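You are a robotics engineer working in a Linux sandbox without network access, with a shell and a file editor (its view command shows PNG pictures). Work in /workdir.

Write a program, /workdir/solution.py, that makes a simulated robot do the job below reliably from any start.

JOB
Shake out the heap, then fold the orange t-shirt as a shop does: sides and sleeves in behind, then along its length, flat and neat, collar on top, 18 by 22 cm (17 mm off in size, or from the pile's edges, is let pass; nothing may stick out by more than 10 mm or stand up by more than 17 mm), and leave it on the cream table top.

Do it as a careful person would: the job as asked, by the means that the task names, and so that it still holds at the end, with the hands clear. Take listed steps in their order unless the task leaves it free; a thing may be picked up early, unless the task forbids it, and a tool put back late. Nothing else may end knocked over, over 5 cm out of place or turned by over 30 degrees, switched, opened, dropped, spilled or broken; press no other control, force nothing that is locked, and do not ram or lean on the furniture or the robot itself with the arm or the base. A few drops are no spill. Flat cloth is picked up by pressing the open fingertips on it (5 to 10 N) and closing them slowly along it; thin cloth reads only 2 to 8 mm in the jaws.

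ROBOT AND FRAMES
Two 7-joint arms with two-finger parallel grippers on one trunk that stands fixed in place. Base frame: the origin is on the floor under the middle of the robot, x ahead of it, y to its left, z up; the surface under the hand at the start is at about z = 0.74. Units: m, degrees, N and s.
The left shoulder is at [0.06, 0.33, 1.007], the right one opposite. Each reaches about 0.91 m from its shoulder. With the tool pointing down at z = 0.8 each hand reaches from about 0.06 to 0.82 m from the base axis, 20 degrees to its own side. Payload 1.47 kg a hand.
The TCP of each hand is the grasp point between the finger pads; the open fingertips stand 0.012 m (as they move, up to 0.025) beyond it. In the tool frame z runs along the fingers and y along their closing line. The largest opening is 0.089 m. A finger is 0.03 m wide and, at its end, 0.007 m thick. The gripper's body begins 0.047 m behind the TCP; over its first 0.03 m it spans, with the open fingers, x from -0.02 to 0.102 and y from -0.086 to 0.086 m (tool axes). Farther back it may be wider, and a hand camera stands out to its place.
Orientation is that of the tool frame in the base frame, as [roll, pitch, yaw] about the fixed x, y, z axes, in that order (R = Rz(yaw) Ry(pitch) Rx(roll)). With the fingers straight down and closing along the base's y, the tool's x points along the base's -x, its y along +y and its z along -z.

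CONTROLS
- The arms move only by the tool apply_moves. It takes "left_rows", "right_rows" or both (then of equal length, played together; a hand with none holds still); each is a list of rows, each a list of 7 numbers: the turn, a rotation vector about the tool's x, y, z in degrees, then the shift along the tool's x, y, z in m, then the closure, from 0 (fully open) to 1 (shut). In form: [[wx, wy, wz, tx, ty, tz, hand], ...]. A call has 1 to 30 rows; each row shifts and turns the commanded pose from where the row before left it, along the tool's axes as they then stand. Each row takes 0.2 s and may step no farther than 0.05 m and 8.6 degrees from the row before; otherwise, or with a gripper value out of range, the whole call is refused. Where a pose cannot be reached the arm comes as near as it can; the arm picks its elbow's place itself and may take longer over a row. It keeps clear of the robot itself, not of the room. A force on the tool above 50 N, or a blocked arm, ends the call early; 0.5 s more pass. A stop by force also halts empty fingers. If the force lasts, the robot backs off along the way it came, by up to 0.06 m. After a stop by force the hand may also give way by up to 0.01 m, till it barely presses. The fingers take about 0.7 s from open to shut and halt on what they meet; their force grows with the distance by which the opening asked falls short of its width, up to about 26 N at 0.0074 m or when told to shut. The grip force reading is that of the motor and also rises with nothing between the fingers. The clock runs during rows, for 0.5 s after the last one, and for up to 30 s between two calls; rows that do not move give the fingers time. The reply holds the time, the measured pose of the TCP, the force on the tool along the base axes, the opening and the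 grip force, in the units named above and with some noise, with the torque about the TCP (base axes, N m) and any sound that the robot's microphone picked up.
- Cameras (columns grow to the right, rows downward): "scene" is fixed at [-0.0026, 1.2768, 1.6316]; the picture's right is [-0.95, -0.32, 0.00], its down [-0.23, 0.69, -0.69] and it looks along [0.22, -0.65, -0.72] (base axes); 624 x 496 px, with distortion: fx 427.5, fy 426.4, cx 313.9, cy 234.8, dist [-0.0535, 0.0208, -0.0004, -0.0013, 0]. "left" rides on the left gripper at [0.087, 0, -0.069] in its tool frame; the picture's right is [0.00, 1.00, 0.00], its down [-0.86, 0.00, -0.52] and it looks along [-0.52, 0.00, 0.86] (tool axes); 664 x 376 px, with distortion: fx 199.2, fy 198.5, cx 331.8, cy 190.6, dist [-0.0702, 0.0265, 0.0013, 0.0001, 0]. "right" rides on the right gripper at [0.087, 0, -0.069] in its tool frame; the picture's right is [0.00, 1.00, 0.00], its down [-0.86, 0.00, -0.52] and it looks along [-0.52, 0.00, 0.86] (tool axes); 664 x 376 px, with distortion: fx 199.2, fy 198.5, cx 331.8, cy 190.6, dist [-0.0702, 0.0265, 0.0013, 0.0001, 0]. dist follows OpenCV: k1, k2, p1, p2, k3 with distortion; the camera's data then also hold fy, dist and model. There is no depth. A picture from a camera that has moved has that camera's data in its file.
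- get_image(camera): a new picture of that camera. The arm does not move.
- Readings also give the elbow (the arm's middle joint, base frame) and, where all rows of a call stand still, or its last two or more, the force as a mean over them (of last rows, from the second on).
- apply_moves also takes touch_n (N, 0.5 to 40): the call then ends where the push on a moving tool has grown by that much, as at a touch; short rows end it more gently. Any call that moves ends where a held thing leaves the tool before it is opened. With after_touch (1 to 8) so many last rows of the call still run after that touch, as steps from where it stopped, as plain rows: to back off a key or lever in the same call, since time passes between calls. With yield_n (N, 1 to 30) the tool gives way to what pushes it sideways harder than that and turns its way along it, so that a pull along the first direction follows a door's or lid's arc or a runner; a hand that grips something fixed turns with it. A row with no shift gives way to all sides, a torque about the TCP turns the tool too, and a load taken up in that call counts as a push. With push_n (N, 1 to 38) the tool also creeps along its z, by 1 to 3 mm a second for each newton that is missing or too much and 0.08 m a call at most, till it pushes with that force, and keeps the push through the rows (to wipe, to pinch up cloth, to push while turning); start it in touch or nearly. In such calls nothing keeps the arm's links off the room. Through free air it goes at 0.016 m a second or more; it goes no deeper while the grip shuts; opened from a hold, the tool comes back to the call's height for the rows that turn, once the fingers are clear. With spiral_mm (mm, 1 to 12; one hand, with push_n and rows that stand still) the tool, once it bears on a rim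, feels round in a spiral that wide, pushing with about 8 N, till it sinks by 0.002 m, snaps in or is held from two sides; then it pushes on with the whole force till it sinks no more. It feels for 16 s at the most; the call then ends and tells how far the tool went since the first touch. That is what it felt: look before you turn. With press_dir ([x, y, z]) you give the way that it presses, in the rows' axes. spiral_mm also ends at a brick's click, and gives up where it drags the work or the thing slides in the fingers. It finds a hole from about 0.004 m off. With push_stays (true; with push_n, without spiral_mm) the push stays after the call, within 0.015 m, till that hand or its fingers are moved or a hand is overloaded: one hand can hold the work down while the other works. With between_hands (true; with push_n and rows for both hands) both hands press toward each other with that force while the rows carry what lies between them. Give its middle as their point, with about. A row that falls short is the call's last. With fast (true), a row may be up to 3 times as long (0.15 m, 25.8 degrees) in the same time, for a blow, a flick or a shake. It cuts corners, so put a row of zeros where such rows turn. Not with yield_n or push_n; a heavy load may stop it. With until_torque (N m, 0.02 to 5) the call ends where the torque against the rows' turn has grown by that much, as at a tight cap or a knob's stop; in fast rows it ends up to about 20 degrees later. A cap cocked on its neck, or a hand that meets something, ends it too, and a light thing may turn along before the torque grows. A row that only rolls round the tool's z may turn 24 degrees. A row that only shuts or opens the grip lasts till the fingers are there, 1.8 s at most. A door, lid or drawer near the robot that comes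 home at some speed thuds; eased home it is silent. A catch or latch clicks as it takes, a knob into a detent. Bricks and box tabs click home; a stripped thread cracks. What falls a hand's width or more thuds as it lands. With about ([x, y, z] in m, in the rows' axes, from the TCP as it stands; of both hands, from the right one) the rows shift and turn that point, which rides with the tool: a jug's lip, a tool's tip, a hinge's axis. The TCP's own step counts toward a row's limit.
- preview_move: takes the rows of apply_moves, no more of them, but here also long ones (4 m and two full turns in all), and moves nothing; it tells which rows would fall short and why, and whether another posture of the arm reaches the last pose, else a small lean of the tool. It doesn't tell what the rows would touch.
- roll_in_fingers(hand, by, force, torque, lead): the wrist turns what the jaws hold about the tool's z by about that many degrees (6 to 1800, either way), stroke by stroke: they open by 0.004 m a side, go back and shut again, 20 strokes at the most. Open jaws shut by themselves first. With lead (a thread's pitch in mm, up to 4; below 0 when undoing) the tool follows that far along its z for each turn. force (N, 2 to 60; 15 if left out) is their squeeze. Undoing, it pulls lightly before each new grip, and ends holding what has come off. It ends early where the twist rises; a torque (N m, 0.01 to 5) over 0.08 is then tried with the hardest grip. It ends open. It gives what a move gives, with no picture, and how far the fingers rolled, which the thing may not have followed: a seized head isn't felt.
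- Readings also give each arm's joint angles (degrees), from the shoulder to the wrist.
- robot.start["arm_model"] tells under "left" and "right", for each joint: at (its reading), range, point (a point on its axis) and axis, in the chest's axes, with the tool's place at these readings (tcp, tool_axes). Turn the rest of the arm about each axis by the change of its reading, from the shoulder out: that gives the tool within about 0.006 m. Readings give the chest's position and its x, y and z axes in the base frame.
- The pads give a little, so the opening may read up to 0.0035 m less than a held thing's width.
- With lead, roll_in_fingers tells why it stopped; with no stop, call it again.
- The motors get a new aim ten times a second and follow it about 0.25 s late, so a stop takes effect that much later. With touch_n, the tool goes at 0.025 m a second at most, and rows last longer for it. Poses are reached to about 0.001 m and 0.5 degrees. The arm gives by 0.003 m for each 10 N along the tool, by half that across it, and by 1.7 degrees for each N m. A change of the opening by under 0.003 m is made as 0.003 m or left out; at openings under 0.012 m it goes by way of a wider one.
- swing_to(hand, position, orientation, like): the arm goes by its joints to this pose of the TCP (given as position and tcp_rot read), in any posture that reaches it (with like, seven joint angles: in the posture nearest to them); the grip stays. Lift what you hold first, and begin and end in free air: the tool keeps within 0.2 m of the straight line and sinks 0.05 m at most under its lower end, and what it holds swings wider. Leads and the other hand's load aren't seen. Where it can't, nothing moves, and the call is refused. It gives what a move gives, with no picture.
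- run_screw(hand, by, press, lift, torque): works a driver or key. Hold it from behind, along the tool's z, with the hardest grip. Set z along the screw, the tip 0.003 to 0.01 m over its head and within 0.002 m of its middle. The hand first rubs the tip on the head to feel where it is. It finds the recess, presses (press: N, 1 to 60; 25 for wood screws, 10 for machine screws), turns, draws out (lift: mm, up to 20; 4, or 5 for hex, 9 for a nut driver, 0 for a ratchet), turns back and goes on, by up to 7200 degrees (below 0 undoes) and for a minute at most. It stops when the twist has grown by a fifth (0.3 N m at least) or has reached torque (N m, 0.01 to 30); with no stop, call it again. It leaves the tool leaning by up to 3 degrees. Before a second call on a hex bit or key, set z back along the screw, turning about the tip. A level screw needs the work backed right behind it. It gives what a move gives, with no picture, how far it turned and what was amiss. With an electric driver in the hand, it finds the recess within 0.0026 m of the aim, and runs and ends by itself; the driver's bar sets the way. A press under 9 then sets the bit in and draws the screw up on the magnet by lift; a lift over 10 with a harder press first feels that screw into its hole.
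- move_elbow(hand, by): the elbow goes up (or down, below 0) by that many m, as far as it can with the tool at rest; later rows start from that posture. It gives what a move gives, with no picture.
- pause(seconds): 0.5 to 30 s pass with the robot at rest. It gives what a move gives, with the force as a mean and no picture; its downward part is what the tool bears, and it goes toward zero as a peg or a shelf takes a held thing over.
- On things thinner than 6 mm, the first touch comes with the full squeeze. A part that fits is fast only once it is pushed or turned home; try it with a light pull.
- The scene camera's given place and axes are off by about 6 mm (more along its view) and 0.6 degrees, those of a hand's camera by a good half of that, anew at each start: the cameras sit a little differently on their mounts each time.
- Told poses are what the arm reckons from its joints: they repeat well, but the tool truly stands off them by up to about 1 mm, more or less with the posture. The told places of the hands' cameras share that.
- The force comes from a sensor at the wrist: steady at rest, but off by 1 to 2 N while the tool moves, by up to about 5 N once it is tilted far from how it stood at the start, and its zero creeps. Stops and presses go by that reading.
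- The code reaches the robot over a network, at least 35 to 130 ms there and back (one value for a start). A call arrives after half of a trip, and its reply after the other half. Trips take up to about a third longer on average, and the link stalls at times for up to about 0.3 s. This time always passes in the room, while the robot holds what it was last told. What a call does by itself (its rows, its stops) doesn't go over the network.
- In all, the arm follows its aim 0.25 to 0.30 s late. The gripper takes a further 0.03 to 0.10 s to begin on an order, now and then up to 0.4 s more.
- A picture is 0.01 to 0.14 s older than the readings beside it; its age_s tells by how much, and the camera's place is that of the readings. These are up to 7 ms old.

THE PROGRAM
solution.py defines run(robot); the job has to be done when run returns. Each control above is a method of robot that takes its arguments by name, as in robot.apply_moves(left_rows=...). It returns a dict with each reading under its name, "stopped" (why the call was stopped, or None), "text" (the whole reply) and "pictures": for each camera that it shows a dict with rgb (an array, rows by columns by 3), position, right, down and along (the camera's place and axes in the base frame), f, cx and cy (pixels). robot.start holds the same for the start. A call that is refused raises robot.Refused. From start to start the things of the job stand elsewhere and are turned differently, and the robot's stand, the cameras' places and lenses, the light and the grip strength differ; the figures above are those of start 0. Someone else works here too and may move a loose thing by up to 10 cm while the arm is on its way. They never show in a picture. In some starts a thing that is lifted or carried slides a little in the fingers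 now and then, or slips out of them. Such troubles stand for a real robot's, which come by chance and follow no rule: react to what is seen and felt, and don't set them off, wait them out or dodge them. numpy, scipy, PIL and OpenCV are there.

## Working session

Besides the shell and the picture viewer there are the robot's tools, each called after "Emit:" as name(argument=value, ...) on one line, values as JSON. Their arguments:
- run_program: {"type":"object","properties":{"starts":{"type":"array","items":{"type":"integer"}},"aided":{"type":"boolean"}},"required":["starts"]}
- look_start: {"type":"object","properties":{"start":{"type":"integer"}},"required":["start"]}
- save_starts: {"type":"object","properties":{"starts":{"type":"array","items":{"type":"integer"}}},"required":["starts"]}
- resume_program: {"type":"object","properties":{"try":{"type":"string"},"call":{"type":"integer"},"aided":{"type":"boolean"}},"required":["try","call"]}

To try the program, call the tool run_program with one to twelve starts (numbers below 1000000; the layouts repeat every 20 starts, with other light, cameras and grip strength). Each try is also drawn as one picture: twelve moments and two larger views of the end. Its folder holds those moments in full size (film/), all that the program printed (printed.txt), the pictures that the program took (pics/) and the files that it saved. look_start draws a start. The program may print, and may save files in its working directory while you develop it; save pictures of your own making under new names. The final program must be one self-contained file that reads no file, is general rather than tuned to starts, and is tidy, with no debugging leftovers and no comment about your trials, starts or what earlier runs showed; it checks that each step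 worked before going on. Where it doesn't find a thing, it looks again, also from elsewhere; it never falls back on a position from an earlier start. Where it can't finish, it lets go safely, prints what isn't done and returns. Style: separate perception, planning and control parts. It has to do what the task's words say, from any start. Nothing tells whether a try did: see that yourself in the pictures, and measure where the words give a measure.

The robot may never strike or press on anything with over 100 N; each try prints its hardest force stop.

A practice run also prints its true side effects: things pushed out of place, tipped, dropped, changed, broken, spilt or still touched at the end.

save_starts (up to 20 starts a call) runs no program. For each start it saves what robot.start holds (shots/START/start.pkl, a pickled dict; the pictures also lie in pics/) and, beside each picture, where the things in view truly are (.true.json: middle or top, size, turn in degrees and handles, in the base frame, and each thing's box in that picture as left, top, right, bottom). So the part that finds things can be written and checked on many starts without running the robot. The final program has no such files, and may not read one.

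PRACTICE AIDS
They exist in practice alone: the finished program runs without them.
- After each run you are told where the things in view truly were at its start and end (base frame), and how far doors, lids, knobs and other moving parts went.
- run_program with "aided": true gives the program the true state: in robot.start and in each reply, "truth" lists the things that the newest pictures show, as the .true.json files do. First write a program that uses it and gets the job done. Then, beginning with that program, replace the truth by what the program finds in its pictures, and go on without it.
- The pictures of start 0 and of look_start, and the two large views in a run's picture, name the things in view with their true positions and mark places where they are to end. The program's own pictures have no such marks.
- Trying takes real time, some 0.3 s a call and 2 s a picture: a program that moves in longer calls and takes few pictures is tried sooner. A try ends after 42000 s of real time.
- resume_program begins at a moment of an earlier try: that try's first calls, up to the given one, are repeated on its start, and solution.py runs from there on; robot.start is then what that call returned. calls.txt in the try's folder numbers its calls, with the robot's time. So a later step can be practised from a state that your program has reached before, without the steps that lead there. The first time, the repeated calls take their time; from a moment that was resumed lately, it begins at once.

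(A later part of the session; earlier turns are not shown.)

Emit:
run_program(starts=[7], aided=true)

```text
start 7: the program ran to its end; ended at 71 s after 31 calls; force stops 0; side effects: none; picture: runs/027_start7/film.png
truly, at the start (base frame, m): cream table top top [0.597, 0.528, 0.74], turned 90.0 degrees; orange t-shirt middle [0.59, 0.547, 0.772], its own corners (two of the hem, then the upper outer ends) [[0.511, 0.543, 0.741], [0.583, 0.551, 0.741], [0.639, 0.449, 0.741], [0.535, 0.624, 0.741]], the middle of its top edge [0.674, 0.525, 0.745], 20% lying open; shallow tiffin tin middle [0.487, -0.172, 0.763], turned 90.0 degrees; shallow tiffin tin middle [0.632, -0.172, 0.763], turned 90.0 degrees; shallow tiffin tin middle [0.487, -0.312, 0.763], turned 90.0 degrees; deep tiffin tin middle [0.632, -0.312, 0.773], turned 90.0 degrees; laundry tub middle [0.806, 0.137, 0.775], turned -83.0 degrees
truly, at the end (base frame, m): orange t-shirt middle [0.59, 0.547, 0.772], its own corners (two of the hem, then the upper outer ends) [[0.511, 0.543, 0.741], [0.583, 0.551, 0.741], [0.639, 0.449, 0.741], [0.535, 0.624, 0.741]], the middle of its top edge [0.674, 0.525, 0.745], 20% lying open; shallow tiffin tin middle [0.487, -0.312, 0.763], turned 90.0 degrees; shallow tiffin tin middle [0.487, -0.172, 0.763], turned 90.0 degrees; tiffin lid middle [0.477, -0.452, 0.757], turned 90.0 degrees
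```

```bash
cd /workdir && grep -v " pic " runs/027_start7/log.txt | sed 's/ F-\?[0-9.]* w[0-9.]*//g;s/ apply//;s/out of reach, approached as far as the arm can//' | cut -c1-330
```

```text
1 swing 0r 8/3.3 t3.3 r[0.299,-0.251,1.064] q[18,-45,0,138,0,87,-12] e[-0.1,-0.38,1.25] 
   like [ 18. -12.   0. 137.   0.  82. -12.]
2 swing 0r 6/2.2 t5.5 l[0.44,0.296,1.154] q[12,-15,0,102,-10,95,101] e[0.04,0.34,1.3] 
   like [  5.   7.   0. 106.   0.  95.  95.]
3 swing 0r 11/4.6 t10.1 l[0.44,0.304,1.154] q[2,-17,-3,104,9,93,-91] e[0.03,0.33,1.3] 
   like [  5.   7.   0. 106.   0.  95. -85.]
4 swing 0r 8/3.5 t13.6 l[0.3,0.46,0.904] q[-30,-36,1,160,1,57,46] e[-0.05,0.26,1.27] 
   like [-28.  -9.   0. 150.   0.  60.  47.]
5 3r 3/1.2 t14.8 l[0.3,0.46,0.77] q[-30,-11,1,169,0,22,46] e[0.06,0.33,1.31] 
6 14r 10/4.6 t19.4 l[0.191,0.461,0.77] q[-4,-60,-72,180,-72,59,71] e[-0.19,0.36,1.17]  left hand : row 12 (row 12: the arm would meet the robot's body; short by 0.01 m and 0.0 degrees)
7 4r 5/2.2 t21.6 l[0.299,0.46,0.904] q[25,-56,-49,157,-41,72,82] e[-0.12,0.46,1.2] 
8 swing 0r 13/5.8 t27.4 l[0.3,0.46,0.904] q[-26,-37,-2,160,-2,57,-132] e[-0.06,0.27,1.27] 
   like [ -28.   -9.    0.  150.    0.   60. -133.]
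9 3r 3/1.2 t28.6 l[0.299,0.46,0.77] q[-24,-11,-5,168,-2,23,-132] e[0.05,0.33,1.3] 
10 14r 10/4.7 t33.3 l[0.191,0.46,0.77] q[-4,-62,-73,180,-74,62,-108] e[-0.2,0.36,1.16]  left hand : row 12 (row 12: the arm would meet the robot's body; short by 0.01 m and 0.0 degrees)
11 4r 4/1.5 t34.8 l[0.3,0.459,0.904] q[28,-57,-50,157,-43,74,-96] e[-0.12,0.47,1.19] 
12 swing 0r 5/2.2 t37.0 l[0.3,0.54,0.904] q[-40,-25,-1,152,-1,53,-40] e[-0.0,0.28,1.29] 
   like [-41.  -2.   0. 142.   0.  60. -41.]
13 3r 3/1.2 t38.2 l[0.3,0.54,0.771] q[-38,-3,-3,160,-1,23,-41] e[0.09,0.36,1.3] 
14 14r 7/3.4 t41.6 l[0.16,0.54,0.77] q[-54,-20,-15,176,-13,24,-56] e[0.02,0.29,1.3] 
15 5r 4/1.8 t43.4 l[0.3,0.54,0.904] q[-40,-25,-1,152,0,54,-41] e[0.0,0.28,1.29] 
16 swing 0r 7/3.1 t46.5 l[0.66,0.36,0.924] q[-12,28,11,87,-6,65,76] e[0.24,0.36,1.24] 
   like [-3. 40.  0. 92.  0. 62. 72.]
17 swing 0r 5/2.2 t48.7 r[0.519,0.081,0.924] q[34,31,11,82,-6,68,-30] e[0.22,-0.21,1.23] 
   like [ 42.  42.   0.  89.   0.  62. -33.]
18 8r 7/3.1 t51.8 l[0.57,0.429,1.224] q[-16,13,8,58,-2,103,65] e[0.18,0.36,1.28] r[0.534,0.102,1.222] q[34,22,13,55,-6,80,-30] e[0.18,-0.23,1.26] 
19 4r 5/2.2 t54.0 l[0.708,0.411,1.214] q[-12,20,8,60,-4,73,70] e[0.21,0.36,1.26] r[0.677,0.08,1.208] q[25,28,12,59,-3,52,-40] e[0.22,-0.24,1.24] 
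20 14r 9/4.2 t58.2 l[0.282,0.456,0.772] q[-29,-15,-1,172,0,24,46] e[0.04,0.32,1.3] r[0.282,0.127,0.774] q[47,25,17,120,-12,37,-2] e[0.17,-0.19,1.25] 
21 1r 2/1.0 t59.2 l[0.238,0.466,0.772] q[-34,-23,-5,178,-4,25,40] e[0.0,0.3,1.3] r[0.236,0.141,0.775] q[51,24,18,121,-13,36,4] e[0.15,-0.19,1.25] 
22 3r 5/2.0 t61.2 l[0.239,0.466,0.872] q[-34,-47,-4,171,-3,57,40] e[-0.09,0.23,1.25] r[0.237,0.14,0.874] q[48,13,22,118,-6,50,-1] e[0.12,-0.23,1.28] 
23 move_ 0r 2/0.9 t62.1 l[0.239,0.466,0.872] q[-34,-47,-4,171,-3,57,40] e[-0.09,0.23,1.25]  left hand : row 1
24 move_ 0r 2/0.9 t63.0 r[0.237,0.14,0.874] q[48,13,22,118,-6,50,-1] e[0.12,-0.23,1.28]  right hand : row 1
25 4r 3/1.5 t64.5 r[0.3,-0.25,1.063] q[25,-45,-5,138,-3,87,-8] e[-0.09,-0.41,1.25] 
26 8r 6/2.3 t66.8 l[0.44,0.324,1.154] q[22,-18,-22,104,3,93,-88] e[0.03,0.36,1.3] 
28 move_ 0r 2/1.0 t67.8 l[0.44,0.324,1.154] q[22,-18,-22,104,3,93,-88] e[0.03,0.36,1.3]  left hand : row 1
29 9r 5/2.4 t70.2 l[0.44,0.276,1.154] q[0,-15,11,102,-7,95,101] e[0.03,0.32,1.3] 
31 move_ 0r 2/1.0 t71.2 l[0.44,0.276,1.154] q[0,-15,11,102,-7,95,101] e[0.03,0.32,1.3]  left hand : row 1
```

```bash
cd /workdir && ls && wc -l src/* dev/* tools/* && cat src/1_geometry.py src/2_perception.py
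```

```text
__pycache__
dev
pics
runs
shots
solution.py
src
start0
tmp
tools
   134 src/1_geometry.py
   187 src/2_perception.py
   263 src/3_planning.py
   328 src/4_control.py
   116 src/5_job.py
   133 dev/act.py
   115 dev/act_v1.py
   187 dev/base.py
   189 dev/base_v1.py
    30 dev/exp10.py
    58 dev/exp2.py
    35 dev/exp3.py
    97 dev/exp4.py
    26 dev/exp5.py
    29 dev/exp6.py
    39 dev/exp7.py
    36 dev/exp8.py
    15 dev/exp9.py
    68 dev/fit.py
    91 dev/lib0.py
     9 dev/main.py
    30 dev/replay.py
    75 dev/see.py
    75 dev/see_v1.py
    49 dev/spy.py
     2 tools/build.sh
    15 tools/dry.py
    15 tools/dry2.py
    32 tools/fake.py
     8 tools/fin.py
    32 tools/kin.py
    27 tools/lab.py
    14 tools/mont.py
    19 tools/states.py
    21 tools/stereo.py
     3 tools/sub.py
    16 tools/sum.py
    13 tools/t1.py
    15 tools/top.py
  2646 total
"""Shakes out a heaped t-shirt, lays it flat on its face and folds it as a shop does.

The parts, in order: geometry, perception, planning, control, and the job that joins them.
Lengths are in metres, angles in degrees, heights above the table top.
"""
from dataclasses import dataclass, replace

import cv2
import numpy as np
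from scipy import ndimage, optimize
from scipy.spatial.transform import Rotation

# ---------------------------------------------------------------------------------------------
# Geometry
# ---------------------------------------------------------------------------------------------

HANDS = ("left", "right")
BASE = {"left": np.array([0.06, 0.33, 1.007]), "right": np.array([0.06, -0.33, 1.007])}
TABLE_Z = 0.74
OPEN = 0.089
FINGERTIP = 0.0243

# Points on the flat shirt's outline, as (along from the hem, across from the middle line).
HEM, ARMPIT, CUFF, SLEEVE, SHOULDER, NECK, NAPE = HALF = np.array(
    [(0.0, 0.156), (0.255, 0.157), (0.237, 0.206), (0.320, 0.250), (0.388, 0.136), (0.430, 0.054), (0.417, 0.028)])
PRINT = np.array([0.28, 0.0])
PILE_LENGTH, PILE_WIDTH = 0.22, 0.18
FOLDED_HALF = np.array([(0.0, PILE_WIDTH / 2), (0.412, PILE_WIDTH / 2), NECK, NAPE])

# The outline after no, one, two and three folds.
SHAPES = [np.vstack([far * [1, -1], near[::-1]]) for far, near in
          ((HALF, HALF), (HALF, FOLDED_HALF), (FOLDED_HALF, FOLDED_HALF))]
SHAPES.append(np.array([(0, -1), (1, -1), (1, 1), (0, 1)]) * [PILE_LENGTH, PILE_WIDTH / 2])
PATTERN = SHAPES[0]


class Mishap(Exception):
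    """A step did not go as planned."""


def unit(degrees):
    return np.array([np.cos(np.radians(degrees)), np.sin(np.radians(degrees))])


def heading(v):
    return float(np.degrees(np.arctan2(v[1], v[0])))


def length(v):
    return float(np.linalg.norm(v))


def direction(v):
    return np.asarray(v, float) / max(length(v), 1e-9)


def nearest_turn(angle, to, period=360):
    """The angle, changed by whole periods so that it comes nearest to another."""
    return to + (angle - to + period / 2) % period - period / 2


def resampled(points, spacing, closed=True):
    points = np.vstack([points, points[:1]]) if closed else np.asarray(points)
    run = np.r_[0, np.cumsum(np.linalg.norm(np.diff(points, axis=0), axis=1))]
    marks = np.linspace(0, run[-1], max(int(run[-1] / spacing), 8), endpoint=not closed)
    return np.column_stack([np.interp(marks, run, points[:, k]) for k in (0, 1)])


@dataclass(frozen=True)
class Frame:
    """Where the shirt lies: the middle of its hem, and the heading from there to the collar."""
    origin: np.ndarray
    angle: float

    @property
    def axes(self):
        return np.array([unit(self.angle), unit(self.angle + 90)])

    def place(self, points):
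        return self.origin + np.asarray(points) @ self.axes

    def local(self, points):
        return (np.asarray(points) - self.origin) @ self.axes.T


@dataclass(frozen=True)
class Pose:
    """A hand's aim: the place and height of its shut fingertips, the heading of its camera's side, the way
    in which the fingers point off the vertical (a level vector as long as the angle), and its opening."""
    xy: np.ndarray
    z: float
    facing: float
    lean: np.ndarray
    width: float

    @property
    def rotation(self):
        tilt = Rotation.from_rotvec([self.lean[1], -self.lean[0], 0], degrees=True)
        return tilt * Rotation.from_euler("xz", [180, self.facing], degrees=True)

    @property
    def position(self):
        return np.array([*self.xy, TABLE_Z + self.z]) - self.rotation.apply([0, 0, FINGERTIP])

    def toward(self, other, t):
        return Pose(*(np.add(np.multiply(a, 1 - t), np.multiply(b, t))
                      for a, b in zip(vars(self).values(), vars(other).values())))


def fingertip_rise(width):
    """How much higher the fingertips stand at this opening than when shut."""
    return FINGERTIP + 0.030 - np.sqrt(0.055 ** 2 - (width / 2 - 0.009) ** 2)


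def bearing(hand, xy):
    return heading(np.asarray(xy) - BASE[hand][:2])


def radius(hand, xy):
    return length(np.asarray(xy) - BASE[hand][:2])


def in_reach(hand, pose):
    along = pose.rotation.apply([0, 0, 1])
    wrist = pose.position - 0.247 * along - BASE[hand]
    return np.hypot(wrist @ along, length(np.cross(wrist, along)) - 0.076) < 0.628


def leaned_to_reach(hand, pose):
    outward = unit(bearing(hand, pose.xy))
    leaned = (replace(pose, lean=pose.lean + extra * outward) for extra in range(0, 90, 3))
    return next((trial for trial in leaned if in_reach(hand, trial)), pose)


# ---------------------------------------------------------------------------------------------
# Perception
# ---------------------------------------------------------------------------------------------

CELL = 0.002
CORNER = np.array([0.14, -0.3])
CELLS = (420, 720)
GRID = CORNER + CELL * np.moveaxis(np.indices(CELLS), 0, -1)


def sample(field, xy):
    return ndimage.map_coordinates(field, np.moveaxis((np.asarray(xy) - CORNER) / CELL, -1, 0),
                                   order=1, mode="nearest")


def project(picture, xy, height):
    """Pixel columns and rows of points at a height over the table; -1 for those far outside the view."""
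    axes = np.array([picture[k] for k in ("right", "down", "along")], np.float32)
    points = np.dstack([xy, np.full(xy.shape[:2], TABLE_Z + height)]) - picture["position"]
    x, y, depth = np.moveaxis(points.astype(np.float32) @ axes.T, -1, 0)
    x, y = (np.clip(c / np.maximum(depth, 1e-3), -3, 3) for c in (x, y))
    k1, k2, p1, p2, k3 = picture.get("dist", np.zeros(5))
    r2 = x * x + y * y
    radial = 1 + r2 * (k1 + r2 * (k2 + r2 * k3))
    u = picture["cx"] + picture["f"] * (x * radial + 2 * p1 * x * y + p2 * (r2 + 2 * x * x))
    v = picture["cy"] + picture.get("fy", picture["f"]) * (y * radial + p1 * (r2 + 2 * y * y) + 2 * p2 * x * y)
    ahead = (depth > 0.02) & (r2 < 6)
    return np.where(ahead, u, -1).astype(np.float32), np.where(ahead, v, -1).astype(np.float32)


def from_above(picture, height):
    """The picture laid onto the grid, and which cells its camera sees past the fingers."""
    rgb = np.asarray(picture["rgb"], np.float32)
    u, v = project(picture, GRID, height)
    seen = (u > 1) & (v > 1) & (u < rgb.shape[1] - 2) & (v < rgb.shape[0] - 2)
    if "opening" in picture:
        side, low = np.abs(u - picture["cx"]) / picture["f"], (v - picture["cy"]) / picture["f"]
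        between, beside = 4.2 * picture["opening"] - 0.09, 5.3 * picture["opening"] + 0.25
        seen &= (low < 0.08) | ((side < between) & (low < 0.55)) | ((side > beside) & (low < 0.36))
    return cv2.remap(rgb, u, v, cv2.INTER_LINEAR), seen


def largest(mask):
    labels, count = ndimage.label(mask)
    return labels == 1 + np.argmax(np.bincount(labels.ravel())[1:]) if count else mask


def signed_distance(mask):
    """Distance from the mask's outline, below zero inside."""
    if not mask.any():
        return np.ones(CELLS)
    return CELL * np.where(mask, 0.5 - ndimage.distance_transform_edt(mask),
                           ndimage.distance_transform_edt(~mask) - 0.5)


class View:
    """What some pictures show of the table, as maps on the grid."""

    def __init__(self, pictures, height=0.003):
        shares, votes = np.zeros((3, *CELLS)), np.zeros(CELLS)
        for picture in pictures:
            rgb, seen = from_above(picture, height)
            red, green, blue = np.moveaxis(rgb, -1, 0)
            light = np.percentile(red[seen], 75) if seen.any() else 1.0
            orange = (red - green > 0.17 * (red + green + 10)) & (red > 0.3 * light)
            weight = np.minimum(ndimage.distance_transform_edt(seen), 10)
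            for share, kind in zip(shares, (orange, red < 0.45 * light, blue > 1.25 * red + 10)):
                share += weight * ndimage.gaussian_filter(1.0 * kind, 1.5)
            votes += weight
        self.orange, dark, blue = (ndimage.binary_opening(share > votes / 2) for share in shares)
        self.pictures, self.seen = pictures, votes > 0
        self.cloth = ndimage.binary_fill_holes(largest(self.orange))
        self.area = self.cloth.sum() * CELL ** 2
        self.distance = signed_distance(self.cloth)
        self.to_tub = signed_distance(blue)
        self.to_border = signed_distance((dark | blue) & (self.distance > 0.006))

    @property
    def found(self):
        return self.area > 0.008

    @property
    def whole(self):
        return self.found and self.seen[ndimage.binary_dilation(self.cloth, iterations=2)].all()

    @property
    def centre(self):
        return GRID[self.cloth].mean(0)

    @property
    def outline(self):
        contours = cv2.findContours(self.cloth.astype(np.uint8), cv2.RETR_EXTERNAL, cv2.CHAIN_APPROX_NONE)[0]
        return CORNER + CELL * max(contours, key=len)[:, 0, ::-1]

    @property
    def shows_print(self):
        """Whether the pale print on the shirt's front is in sight."""
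        return (self.cloth & ~self.orange).sum() * CELL ** 2 > 0.0003

    def tips(self, reach=0.05):
        """Points where the outline sticks out, the most slender first, each with the way into the cloth."""
        rim, cells = self.outline, GRID[self.cloth][::3]
        near = np.linalg.norm(rim[:, None] - cells, axis=2) < reach
        cover = ndimage.gaussian_filter1d(near.sum(1) * 3 * CELL ** 2 / (np.pi * reach ** 2), 2, mode="wrap")
        peaks = np.flatnonzero((cover == ndimage.minimum_filter1d(cover, 25, mode="wrap")) & (cover < 0.47))
        return [(rim[k], direction(cells[near[k]].mean(0) - rim[k])) for k in peaks[np.argsort(cover[peaks])]]

    def corner(self, near, outward, reach=0.04):
        """The point of the cloth around a place that lies farthest in a direction."""
        rim = self.outline
        gaps = np.linalg.norm(rim - near, axis=1)
        rim = rim[gaps <= max(reach, gaps.min())]
        return rim[np.argmax(rim @ outward)]

    def edge(self, near, outward, reach=0.04):
        """Where a line through a place leaves the cloth."""
        line = near + np.outer(np.arange(-reach, reach, 0.0005), outward)
        inside = np.flatnonzero(sample(self.distance, line) < 0)
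        return line[inside[-1]] if len(inside) else np.asarray(near)

    def miss(self, frame, points):
        """How far a line through these points of the shirt keeps from the cloth's outline, at the worst."""
        return float(np.abs(sample(self.distance, frame.place(resampled(points, 0.005, closed=False)))).max())

    def excess(self, frame, shape):
        """How far the cloth's outline keeps from a shape's, at the worst."""
        model = frame.place(resampled(shape, 0.003))
        return float(np.linalg.norm(self.outline[::2, None] - model, axis=2).min(1).max())

    def agrees_with(self, other, around, reach=0.04):
        """Whether both views show the cloth alike around a place."""
        disc = (np.linalg.norm(GRID - around, axis=2) < reach) & self.seen & other.seen
        return (self.orange != other.orange)[disc].sum() * CELL ** 2 < 0.2 * np.pi * reach ** 2


def refit(view, points, frame):
    """The frame near a given one that puts these points of the shirt on the cloth's outline."""
    fit = optimize.least_squares(lambda p: sample(view.distance, Frame(p[:2], np.degrees(p[2])).place(points)),
                                 [*frame.origin, np.radians(frame.angle)], loss="arctan", f_scale=0.008, max_nfev=30).x
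    return Frame(fit[:2], float(np.degrees(fit[2])))


def fit_shape(view, shape, near_angle=None):
    """The frame in which the most of a shape's outline runs along the cloth's, and the share that does."""
    points = resampled(shape, 0.01)
    model, rim = points @ [1, 1j], resampled(view.outline, 0.01) @ [1, 1j]

    def chord(z, span):
        return np.exp(1j * np.angle(np.roll(z, -span) - np.roll(z, span)))

    def misses(turn, shift, offset=0):
        z = np.multiply.outer(turn, model + offset) + np.asarray(shift)[..., None]
        return sample(view.distance, np.stack([z.real, z.imag], -1))

    def share(turn, shift, slack):
        miss = misses(turn, shift)
        cloth_inside = np.clip((miss - misses(turn, shift, 0.008j * chord(model, 1))) / 0.008, 0, 1)
        return (cloth_inside * np.exp(-(miss / slack) ** 2) - 0.5 * np.clip(-miss / 0.03 - 0.3, 0, 1)).mean(-1)

    turns = chord(rim, 4)[:, None] / chord(model, 4)[::3]
    turns, shifts = turns.ravel(), (rim[:, None] - turns * model[::3]).ravel()
    shares = share(turns, shifts, 0.012)
    if near_angle is not None:
        shares[np.cos(np.angle(turns) - np.radians(near_angle)) < 0.8] = -1
    frames = [refit(view, points, Frame(np.array([shifts[k].real, shifts[k].imag]), np.angle(turns[k], deg=True)))
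              for k in np.argsort(-shares)[:20]]
    shares = [share(unit(f.angle) @ [1, 1j], f.origin @ [1, 1j], 0.008) for f in frames]
    return frames[int(np.argmax(shares))], float(max(shares))


def measure_pile(view):
    """The folded shirt's width and length, how far anything sticks out beyond its four edges,
    and, by the place of the print, how far the collar lies short of its edge."""
    rim = view.outline
    centre, _, angle = cv2.minAreaRect(rim.astype(np.float32))
    frame = Frame(np.array(centre), angle)
    reaches = []
    for outward in (*frame.axes, *-frame.axes):
        places = frame.origin + np.outer(np.linspace(-0.07, 0.07, 15), [-outward[1], outward[0]])
        edge = [(view.edge(place, outward, 0.25) - place) @ outward for place in places]
        reaches.append((((rim - frame.origin) @ outward).max(), np.percentile(edge, 70)))
    farthest, usual = np.transpose(reaches)
    middle = frame.local(GRID[view.cloth & ~view.orange].mean(0))
    short = (farthest - np.r_[middle, -middle]).max() - (NECK[0] - PRINT[0])
    return *sorted(farthest[:2] + farthest[2:]), (farthest - usual).max(), short
```

```bash
cd /workdir && cat src/3_planning.py
```

```text
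# ---------------------------------------------------------------------------------------------
# Planning
# ---------------------------------------------------------------------------------------------

# Where both arms reach what they need: for the side folds, and for the fold along the length.
SIDE_FOLD_PLACE = Frame(np.array([0.385, 0.10]), 75.0)
LENGTH_FOLD_PLACE = Frame(np.array([0.305, -0.095]), 75.0)
REACH = {"left": (0.19, 0.76), "right": (0.22, 0.765)}

HEM_LINE = np.array([(0, -0.1), (0, 0.1)])
COLLAR_LINE = np.vstack([FOLDED_HALF[1:] * [1, -1], FOLDED_HALF[:0:-1]])
SEAM_LINE = np.array([HEM + [0.05, 0], ARMPIT - [0.03, 0]])
SLEEVE_LINE = np.array([(CUFF + SLEEVE) / 2, SLEEVE, (SLEEVE + SHOULDER) / 2])
SHOULDER_LINE = np.array([(SLEEVE + 3 * SHOULDER) / 4, SHOULDER, (SHOULDER + NECK) / 2])


@dataclass(frozen=True)
class Grip:
    """A place on the cloth's edge, the way from it into the cloth, how much is taken, and the hand's attitude."""
    edge: np.ndarray
    inward: np.ndarray
    bite: float = 0.03
    facing: float = 0.0
    lean: tuple = (0, 0)

    @property
    def point(self):
        return self.edge + self.bite * self.inward


@dataclass(frozen=True)
class Laying:
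    """Where the hands end, the way in which the cloth trails from them, and how far it hangs from each."""
    ends: dict
    way: np.ndarray
    depths: dict

    def turn_from(self, points):
        line = heading(self.ends["left"] - self.ends["right"])
        return nearest_turn(line - heading(points["left"] - points["right"]), 0)


@dataclass(frozen=True)
class SideLay:
    """How to take the shirt by the hem and the sleeve or shoulder of one side, and lay it into a frame."""
    grips: dict
    laying: Laying
    goal: Frame
    by_sleeve: bool


def can_take(view, hand, grip):
    low, high = REACH[hand]
    return (low < radius(hand, grip.point) < high and sample(view.to_border, [grip.point])[0] > 0.008
            and sample(view.to_tub, [grip.edge - 0.03 * grip.inward])[0] > 0.012)


def arms_apart(points):
    """Whether each hand keeps away from under the other arm."""
    return all(np.linalg.norm(np.linspace(BASE[other][:2], points[other], 30) - points[hand], axis=1).min() > 0.17
               for hand, other in (HANDS, HANDS[::-1]))


def can_take_both(view, grips):
    return (all(can_take(view, hand, grip) for hand, grip in grips.items())
            and arms_apart({hand: grip.point for hand, grip in grips.items()}))


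def faced(view, hand, grip, end=None, turn=0.0):
    """The grip with its camera on the side that spares the wrist's travel and clears the tub."""
    start = bearing(hand, grip.point)

    def strain(facing):
        travel = max(abs(facing - start), abs(facing + turn - bearing(hand, grip.point if end is None else end)))
        camera = grip.edge + np.outer([0.06, 0.11], unit(facing))
        return travel + 1000 * (travel > 165) + 200 * (sample(view.to_tub, camera).min() < 0.03)

    return replace(grip, facing=min((nearest_turn(heading(grip.inward) + side, start) for side in (90, -90)), key=strain))


def tip_grip(view, near):
    """A grip on the tip of the outline at this place, if there is one."""
    tips = [tip for tip in view.tips() if length(tip[0] - near) < 0.06]
    return Grip(*min(tips, key=lambda tip: length(tip[0] - near)), bite=0.028) if tips else None


def side_grips(view, frame, side):
    """The hem corner and the sleeve tip of one side, both taken across the shirt."""
    along, outward = frame.axes[0], side * frame.axes[1]
    hem = view.corner(frame.place(HEM * [1, side]), direction(outward - along))
    sleeve = view.corner(frame.place(SLEEVE * [1, side]), direction(outward + 0.6 * along))
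    return dict(left=Grip(view.edge(sleeve - 0.005 * along, outward), -outward),
                right=Grip(view.edge(hem + 0.014 * along, outward), -outward))


def free_place(view):
    """The place for the side folds, shifted as little as clears the tub and the table's edge."""
    rim = resampled(PATTERN, 0.015)

    def cost(offset):
        frame = Frame(SIDE_FOLD_PLACE.origin + offset[:2], SIDE_FOLD_PLACE.angle + offset[2])
        tight = np.clip(0.025 - sample(view.to_border, frame.place(rim)), 0, None).max()
        return 10 * tight + length(offset[:2]) + 0.004 * abs(offset[2]), frame

    offsets = np.mgrid[-0.03:0.031:0.01, -0.02:0.041:0.01, -4:9:2].reshape(3, -1).T
    return min(map(cost, offsets), key=lambda option: option[0])[1]


def hanging_by_side(view, frame, side):
    """Grips on one side of the shirt and the heading, on the pattern, in which it is to hang from them."""
    mirror = np.array([1, side])
    frame = refit(view, resampled(HALF[:-1] * mirror, 0.01, closed=False), frame)
    hem = tip_grip(view, frame.place(HEM * mirror))
    if hem is None or view.miss(frame, SEAM_LINE * mirror) > 0.025:
        return None
    if (view.miss(frame, SLEEVE_LINE * mirror) < 0.02 and view.miss(frame, HEM_LINE) < 0.04
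            and view.miss(frame, COLLAR_LINE) < 0.03):
        grips = side_grips(view, frame, side)
        return frame, dict(grips, left=replace(grips["left"], bite=0.035)), -80
    if view.miss(frame, SHOULDER_LINE * mirror) < 0.018:
        inward = (unit(-150) * mirror) @ frame.axes
        return frame, dict(left=Grip(view.edge(frame.place(SHOULDER * mirror), -inward), inward, 0.028), right=hem), -105
    return None


def plan_side_lay(view, frame):
    """The lay that brings a known side next to the robot, face down if it can be had; or None."""
    goal, options = free_place(view), []
    for side in (1, -1):
        hanging = hanging_by_side(view, frame, side)
        if hanging is None or not can_take_both(view, hanging[1]):
            continue
        own, grips, trail = hanging
        held = {hand: own.local(grip.point) * [1, side] for hand, grip in grips.items()}
        laying = Laying({hand: goal.place(held[hand]) for hand in HANDS}, unit(trail) @ goal.axes,
                        {hand: ((PATTERN - held[hand]) @ unit(trail)).max() for hand in HANDS})
        turn = laying.turn_from({hand: grip.point for hand, grip in grips.items()})
        if abs(turn) < 110:
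            by_sleeve, face_down = held["left"][1] > ARMPIT[1], (side < 0) == view.shows_print
            grips = {hand: faced(view, hand, grip, laying.ends[hand], turn) for hand, grip in grips.items()}
            options.append((2 * by_sleeve + (face_down == by_sleeve), SideLay(grips, laying, goal, by_sleeve)))
    return max(options, key=lambda option: option[0])[1] if options else None


def spread_laying(span):
    """A laying for cloth held by any two tips."""
    right = np.array([0.26, 0.05])
    return Laying(dict(left=right + [0, span], right=right), unit(0), dict(left=0.36, right=0.36))


def plan_diagonal(view, frame):
    """Grips on a hem corner and the opposite sleeve, for a shirt whose shoulders lie tucked over; or None."""
    if view.miss(frame, HEM_LINE) > 0.02 or view.miss(frame, COLLAR_LINE) < 0.03:
        return None
    for side in (1, -1):
        grips = dict(left=tip_grip(view, frame.place(SLEEVE * [1, -side])), right=tip_grip(view, frame.place(HEM * [1, side])))
        if all(grips.values()) and can_take_both(view, grips):
            laying = spread_laying(0.46)
            turn = laying.turn_from({hand: grip.point for hand, grip in grips.items()})
            if abs(turn) < 110:
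                return {hand: faced(view, hand, grip, laying.ends[hand], turn) for hand, grip in grips.items()}
    return None


def plan_first_grip(view, frame, misses):
    """The left hand's grip on a sleeve, or else on the most slender tip; after a miss, on the next one."""
    grips = [Grip(*tip, bite=0.028) for tip in view.tips()]
    grips += [Grip(point, direction(view.centre - point), 0.04) for point in resampled(view.outline, 0.08)]
    if frame is not None:
        sleeves = [frame.place(SLEEVE * [1, side]) for side in (1, -1) if view.miss(frame, SLEEVE_LINE * [1, side]) < 0.03]
        grips = [grip for grip in (tip_grip(view, sleeve) for sleeve in sleeves) if grip] + grips
    grips = [grip for grip in grips if can_take(view, "left", grip)]
    if not grips:
        raise Mishap("no edge of the shirt is within reach")
    return faced(view, "left", grips[misses // 2 % len(grips)])


def plan_second_grip(view, first):
    """The right hand's grip on the far end of the cloth that trails from the left."""
    grips = [Grip(*tip, bite=0.028) for tip in view.tips()] if view.found else []
    grips = [grip for grip in grips if length(grip.edge - first) > 0.25 and can_take(view, "right", grip)]
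    if not grips:
        raise Mishap("the shirt's free end is not within reach")
    return faced(view, "right", max(grips, key=lambda grip: length(grip.edge - first)))


def lies_as(view, frame, folds, slack):
    """Whether the cloth lies neatly as it should after so many folds; `slack` widens the limits."""
    limits = [(HEM_LINE * [1, 0.8], 0.011 + 0.003 * folds), (COLLAR_LINE, 0.012 + 0.003 * folds)]
    for side, is_open in ((1, folds < 1), (-1, folds < 2)):
        lines = ([(SEAM_LINE, 0.013), (SLEEVE_LINE, 0.018), (SHOULDER_LINE, 0.013)] if is_open
                 else [(np.array([(0.02, PILE_WIDTH / 2), (0.39, PILE_WIDTH / 2)]), 0.013)])
        limits += [(line * [1, side], limit) for line, limit in lines]
    return (all(view.miss(frame, line) < slack * limit for line, limit in limits)
            and view.excess(frame, SHAPES[folds]) < slack * (0.025 if folds < 2 else 0.02))


def can_fold_sides(view, frame, sides):
    return (abs(nearest_turn(frame.angle - SIDE_FOLD_PLACE.angle, 0)) < 25
            and all(can_take_both(view, side_grips(view, frame, side)) for side in sides))


def plan_side_fold(view, frame, side):
    """Grips on one side, and their places and heights once it is folded in; the second fold follows the first."""
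    grips, targets = side_grips(view, frame, side), {}
    for hand, grip in grips.items():
        along, across = frame.local(grip.point)
        crease = PILE_WIDTH / 2 - 0.002
        if side < 0:
            first = view.edge(frame.place([max(along, 0.03), PILE_WIDTH / 2]), frame.axes[1])
            crease += PILE_WIDTH / 2 - frame.local(first)[1]
        targets[hand] = frame.place([along, 2 * side * crease - across])
    grips = {hand: replace(grip, facing=nearest_turn(frame.angle, 0)) for hand, grip in grips.items()}
    return grips, targets, dict(left=0.009 if side > 0 else 0.014, right=0.011)


def shoulder_grips(view, frame):
    """Both corners of the strip's collar end; the wrists lean apart to make room for the left camera."""
    along, across = frame.axes
    return {hand: Grip(view.edge(frame.place([0.422, 0.07 * side]), along, 0.02), -along, 0.04,
                       nearest_turn(frame.angle - 90, 0), -8 * side * across) for hand, side in zip(HANDS, (1, -1))}


def can_fold_length(frame):
    return (radius("right", frame.place([0.407, -0.07])) < 0.752 and radius("left", frame.place([0.407, 0.07])) > 0.24
            and abs(nearest_turn(frame.angle - LENGTH_FOLD_PLACE.angle, 0)) < 10
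            and length(frame.origin - LENGTH_FOLD_PLACE.origin) < 0.05)


def plan_length_fold(view, frame, grips):
    """The grips' places, in the shirt's frame, that bring the collar's points just over the hem."""
    hem = np.median([frame.local(view.edge(frame.place([0, v]), -frame.axes[0]))[0] for v in np.linspace(-0.07, 0.07, 7)])
    collar = np.mean([frame.local(view.corner(frame.place(NECK * [1, side]), frame.axes[0], 0.02))[0] for side in (1, -1)])
    return {hand: frame.local(grip.point) * [-1, 1] + [hem + collar - P["over"], 0] for hand, grip in grips.items()}


def follow_hem(before, frame, view, expected):
    """The shirt's frame once its hem, as seen before, has slid to about where it is expected."""
    points = frame.local(before.outline[::2])
    points = points[points[:, 0] < 0.045]
    if not view.found:
        return expected
    start = Frame(view.edge(expected.origin, -expected.axes[0], 0.06), expected.angle)
    found = refit(view, points[sample(1.0 * view.seen, start.place(points)) > 0.99], start)
    plausible = length(found.origin - expected.origin) < 0.06 and abs(found.angle - expected.angle) < 10
    return found if plausible else expected


def flaw_of_pile(view):
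    """What is wrong with the folded shirt, or None."""
    if not view.shows_print:
        return "the shirt's front is not on top"
    width, long, out, short = measure_pile(view)
    NOTE("pile", *np.round([width, long, out, short], 3))
    if short > 0.017:
        return f"the collar lies {1000 * short:.0f} mm short of the pile's edge"
    if max(abs(width - PILE_WIDTH), abs(long - PILE_LENGTH)) > 0.019:
        return f"the folded shirt measures {100 * width:.1f} by {100 * long:.1f} cm"
    if out > 0.014:
        return f"a part of the folded shirt sticks out by {1000 * out:.0f} mm"
    return None
```

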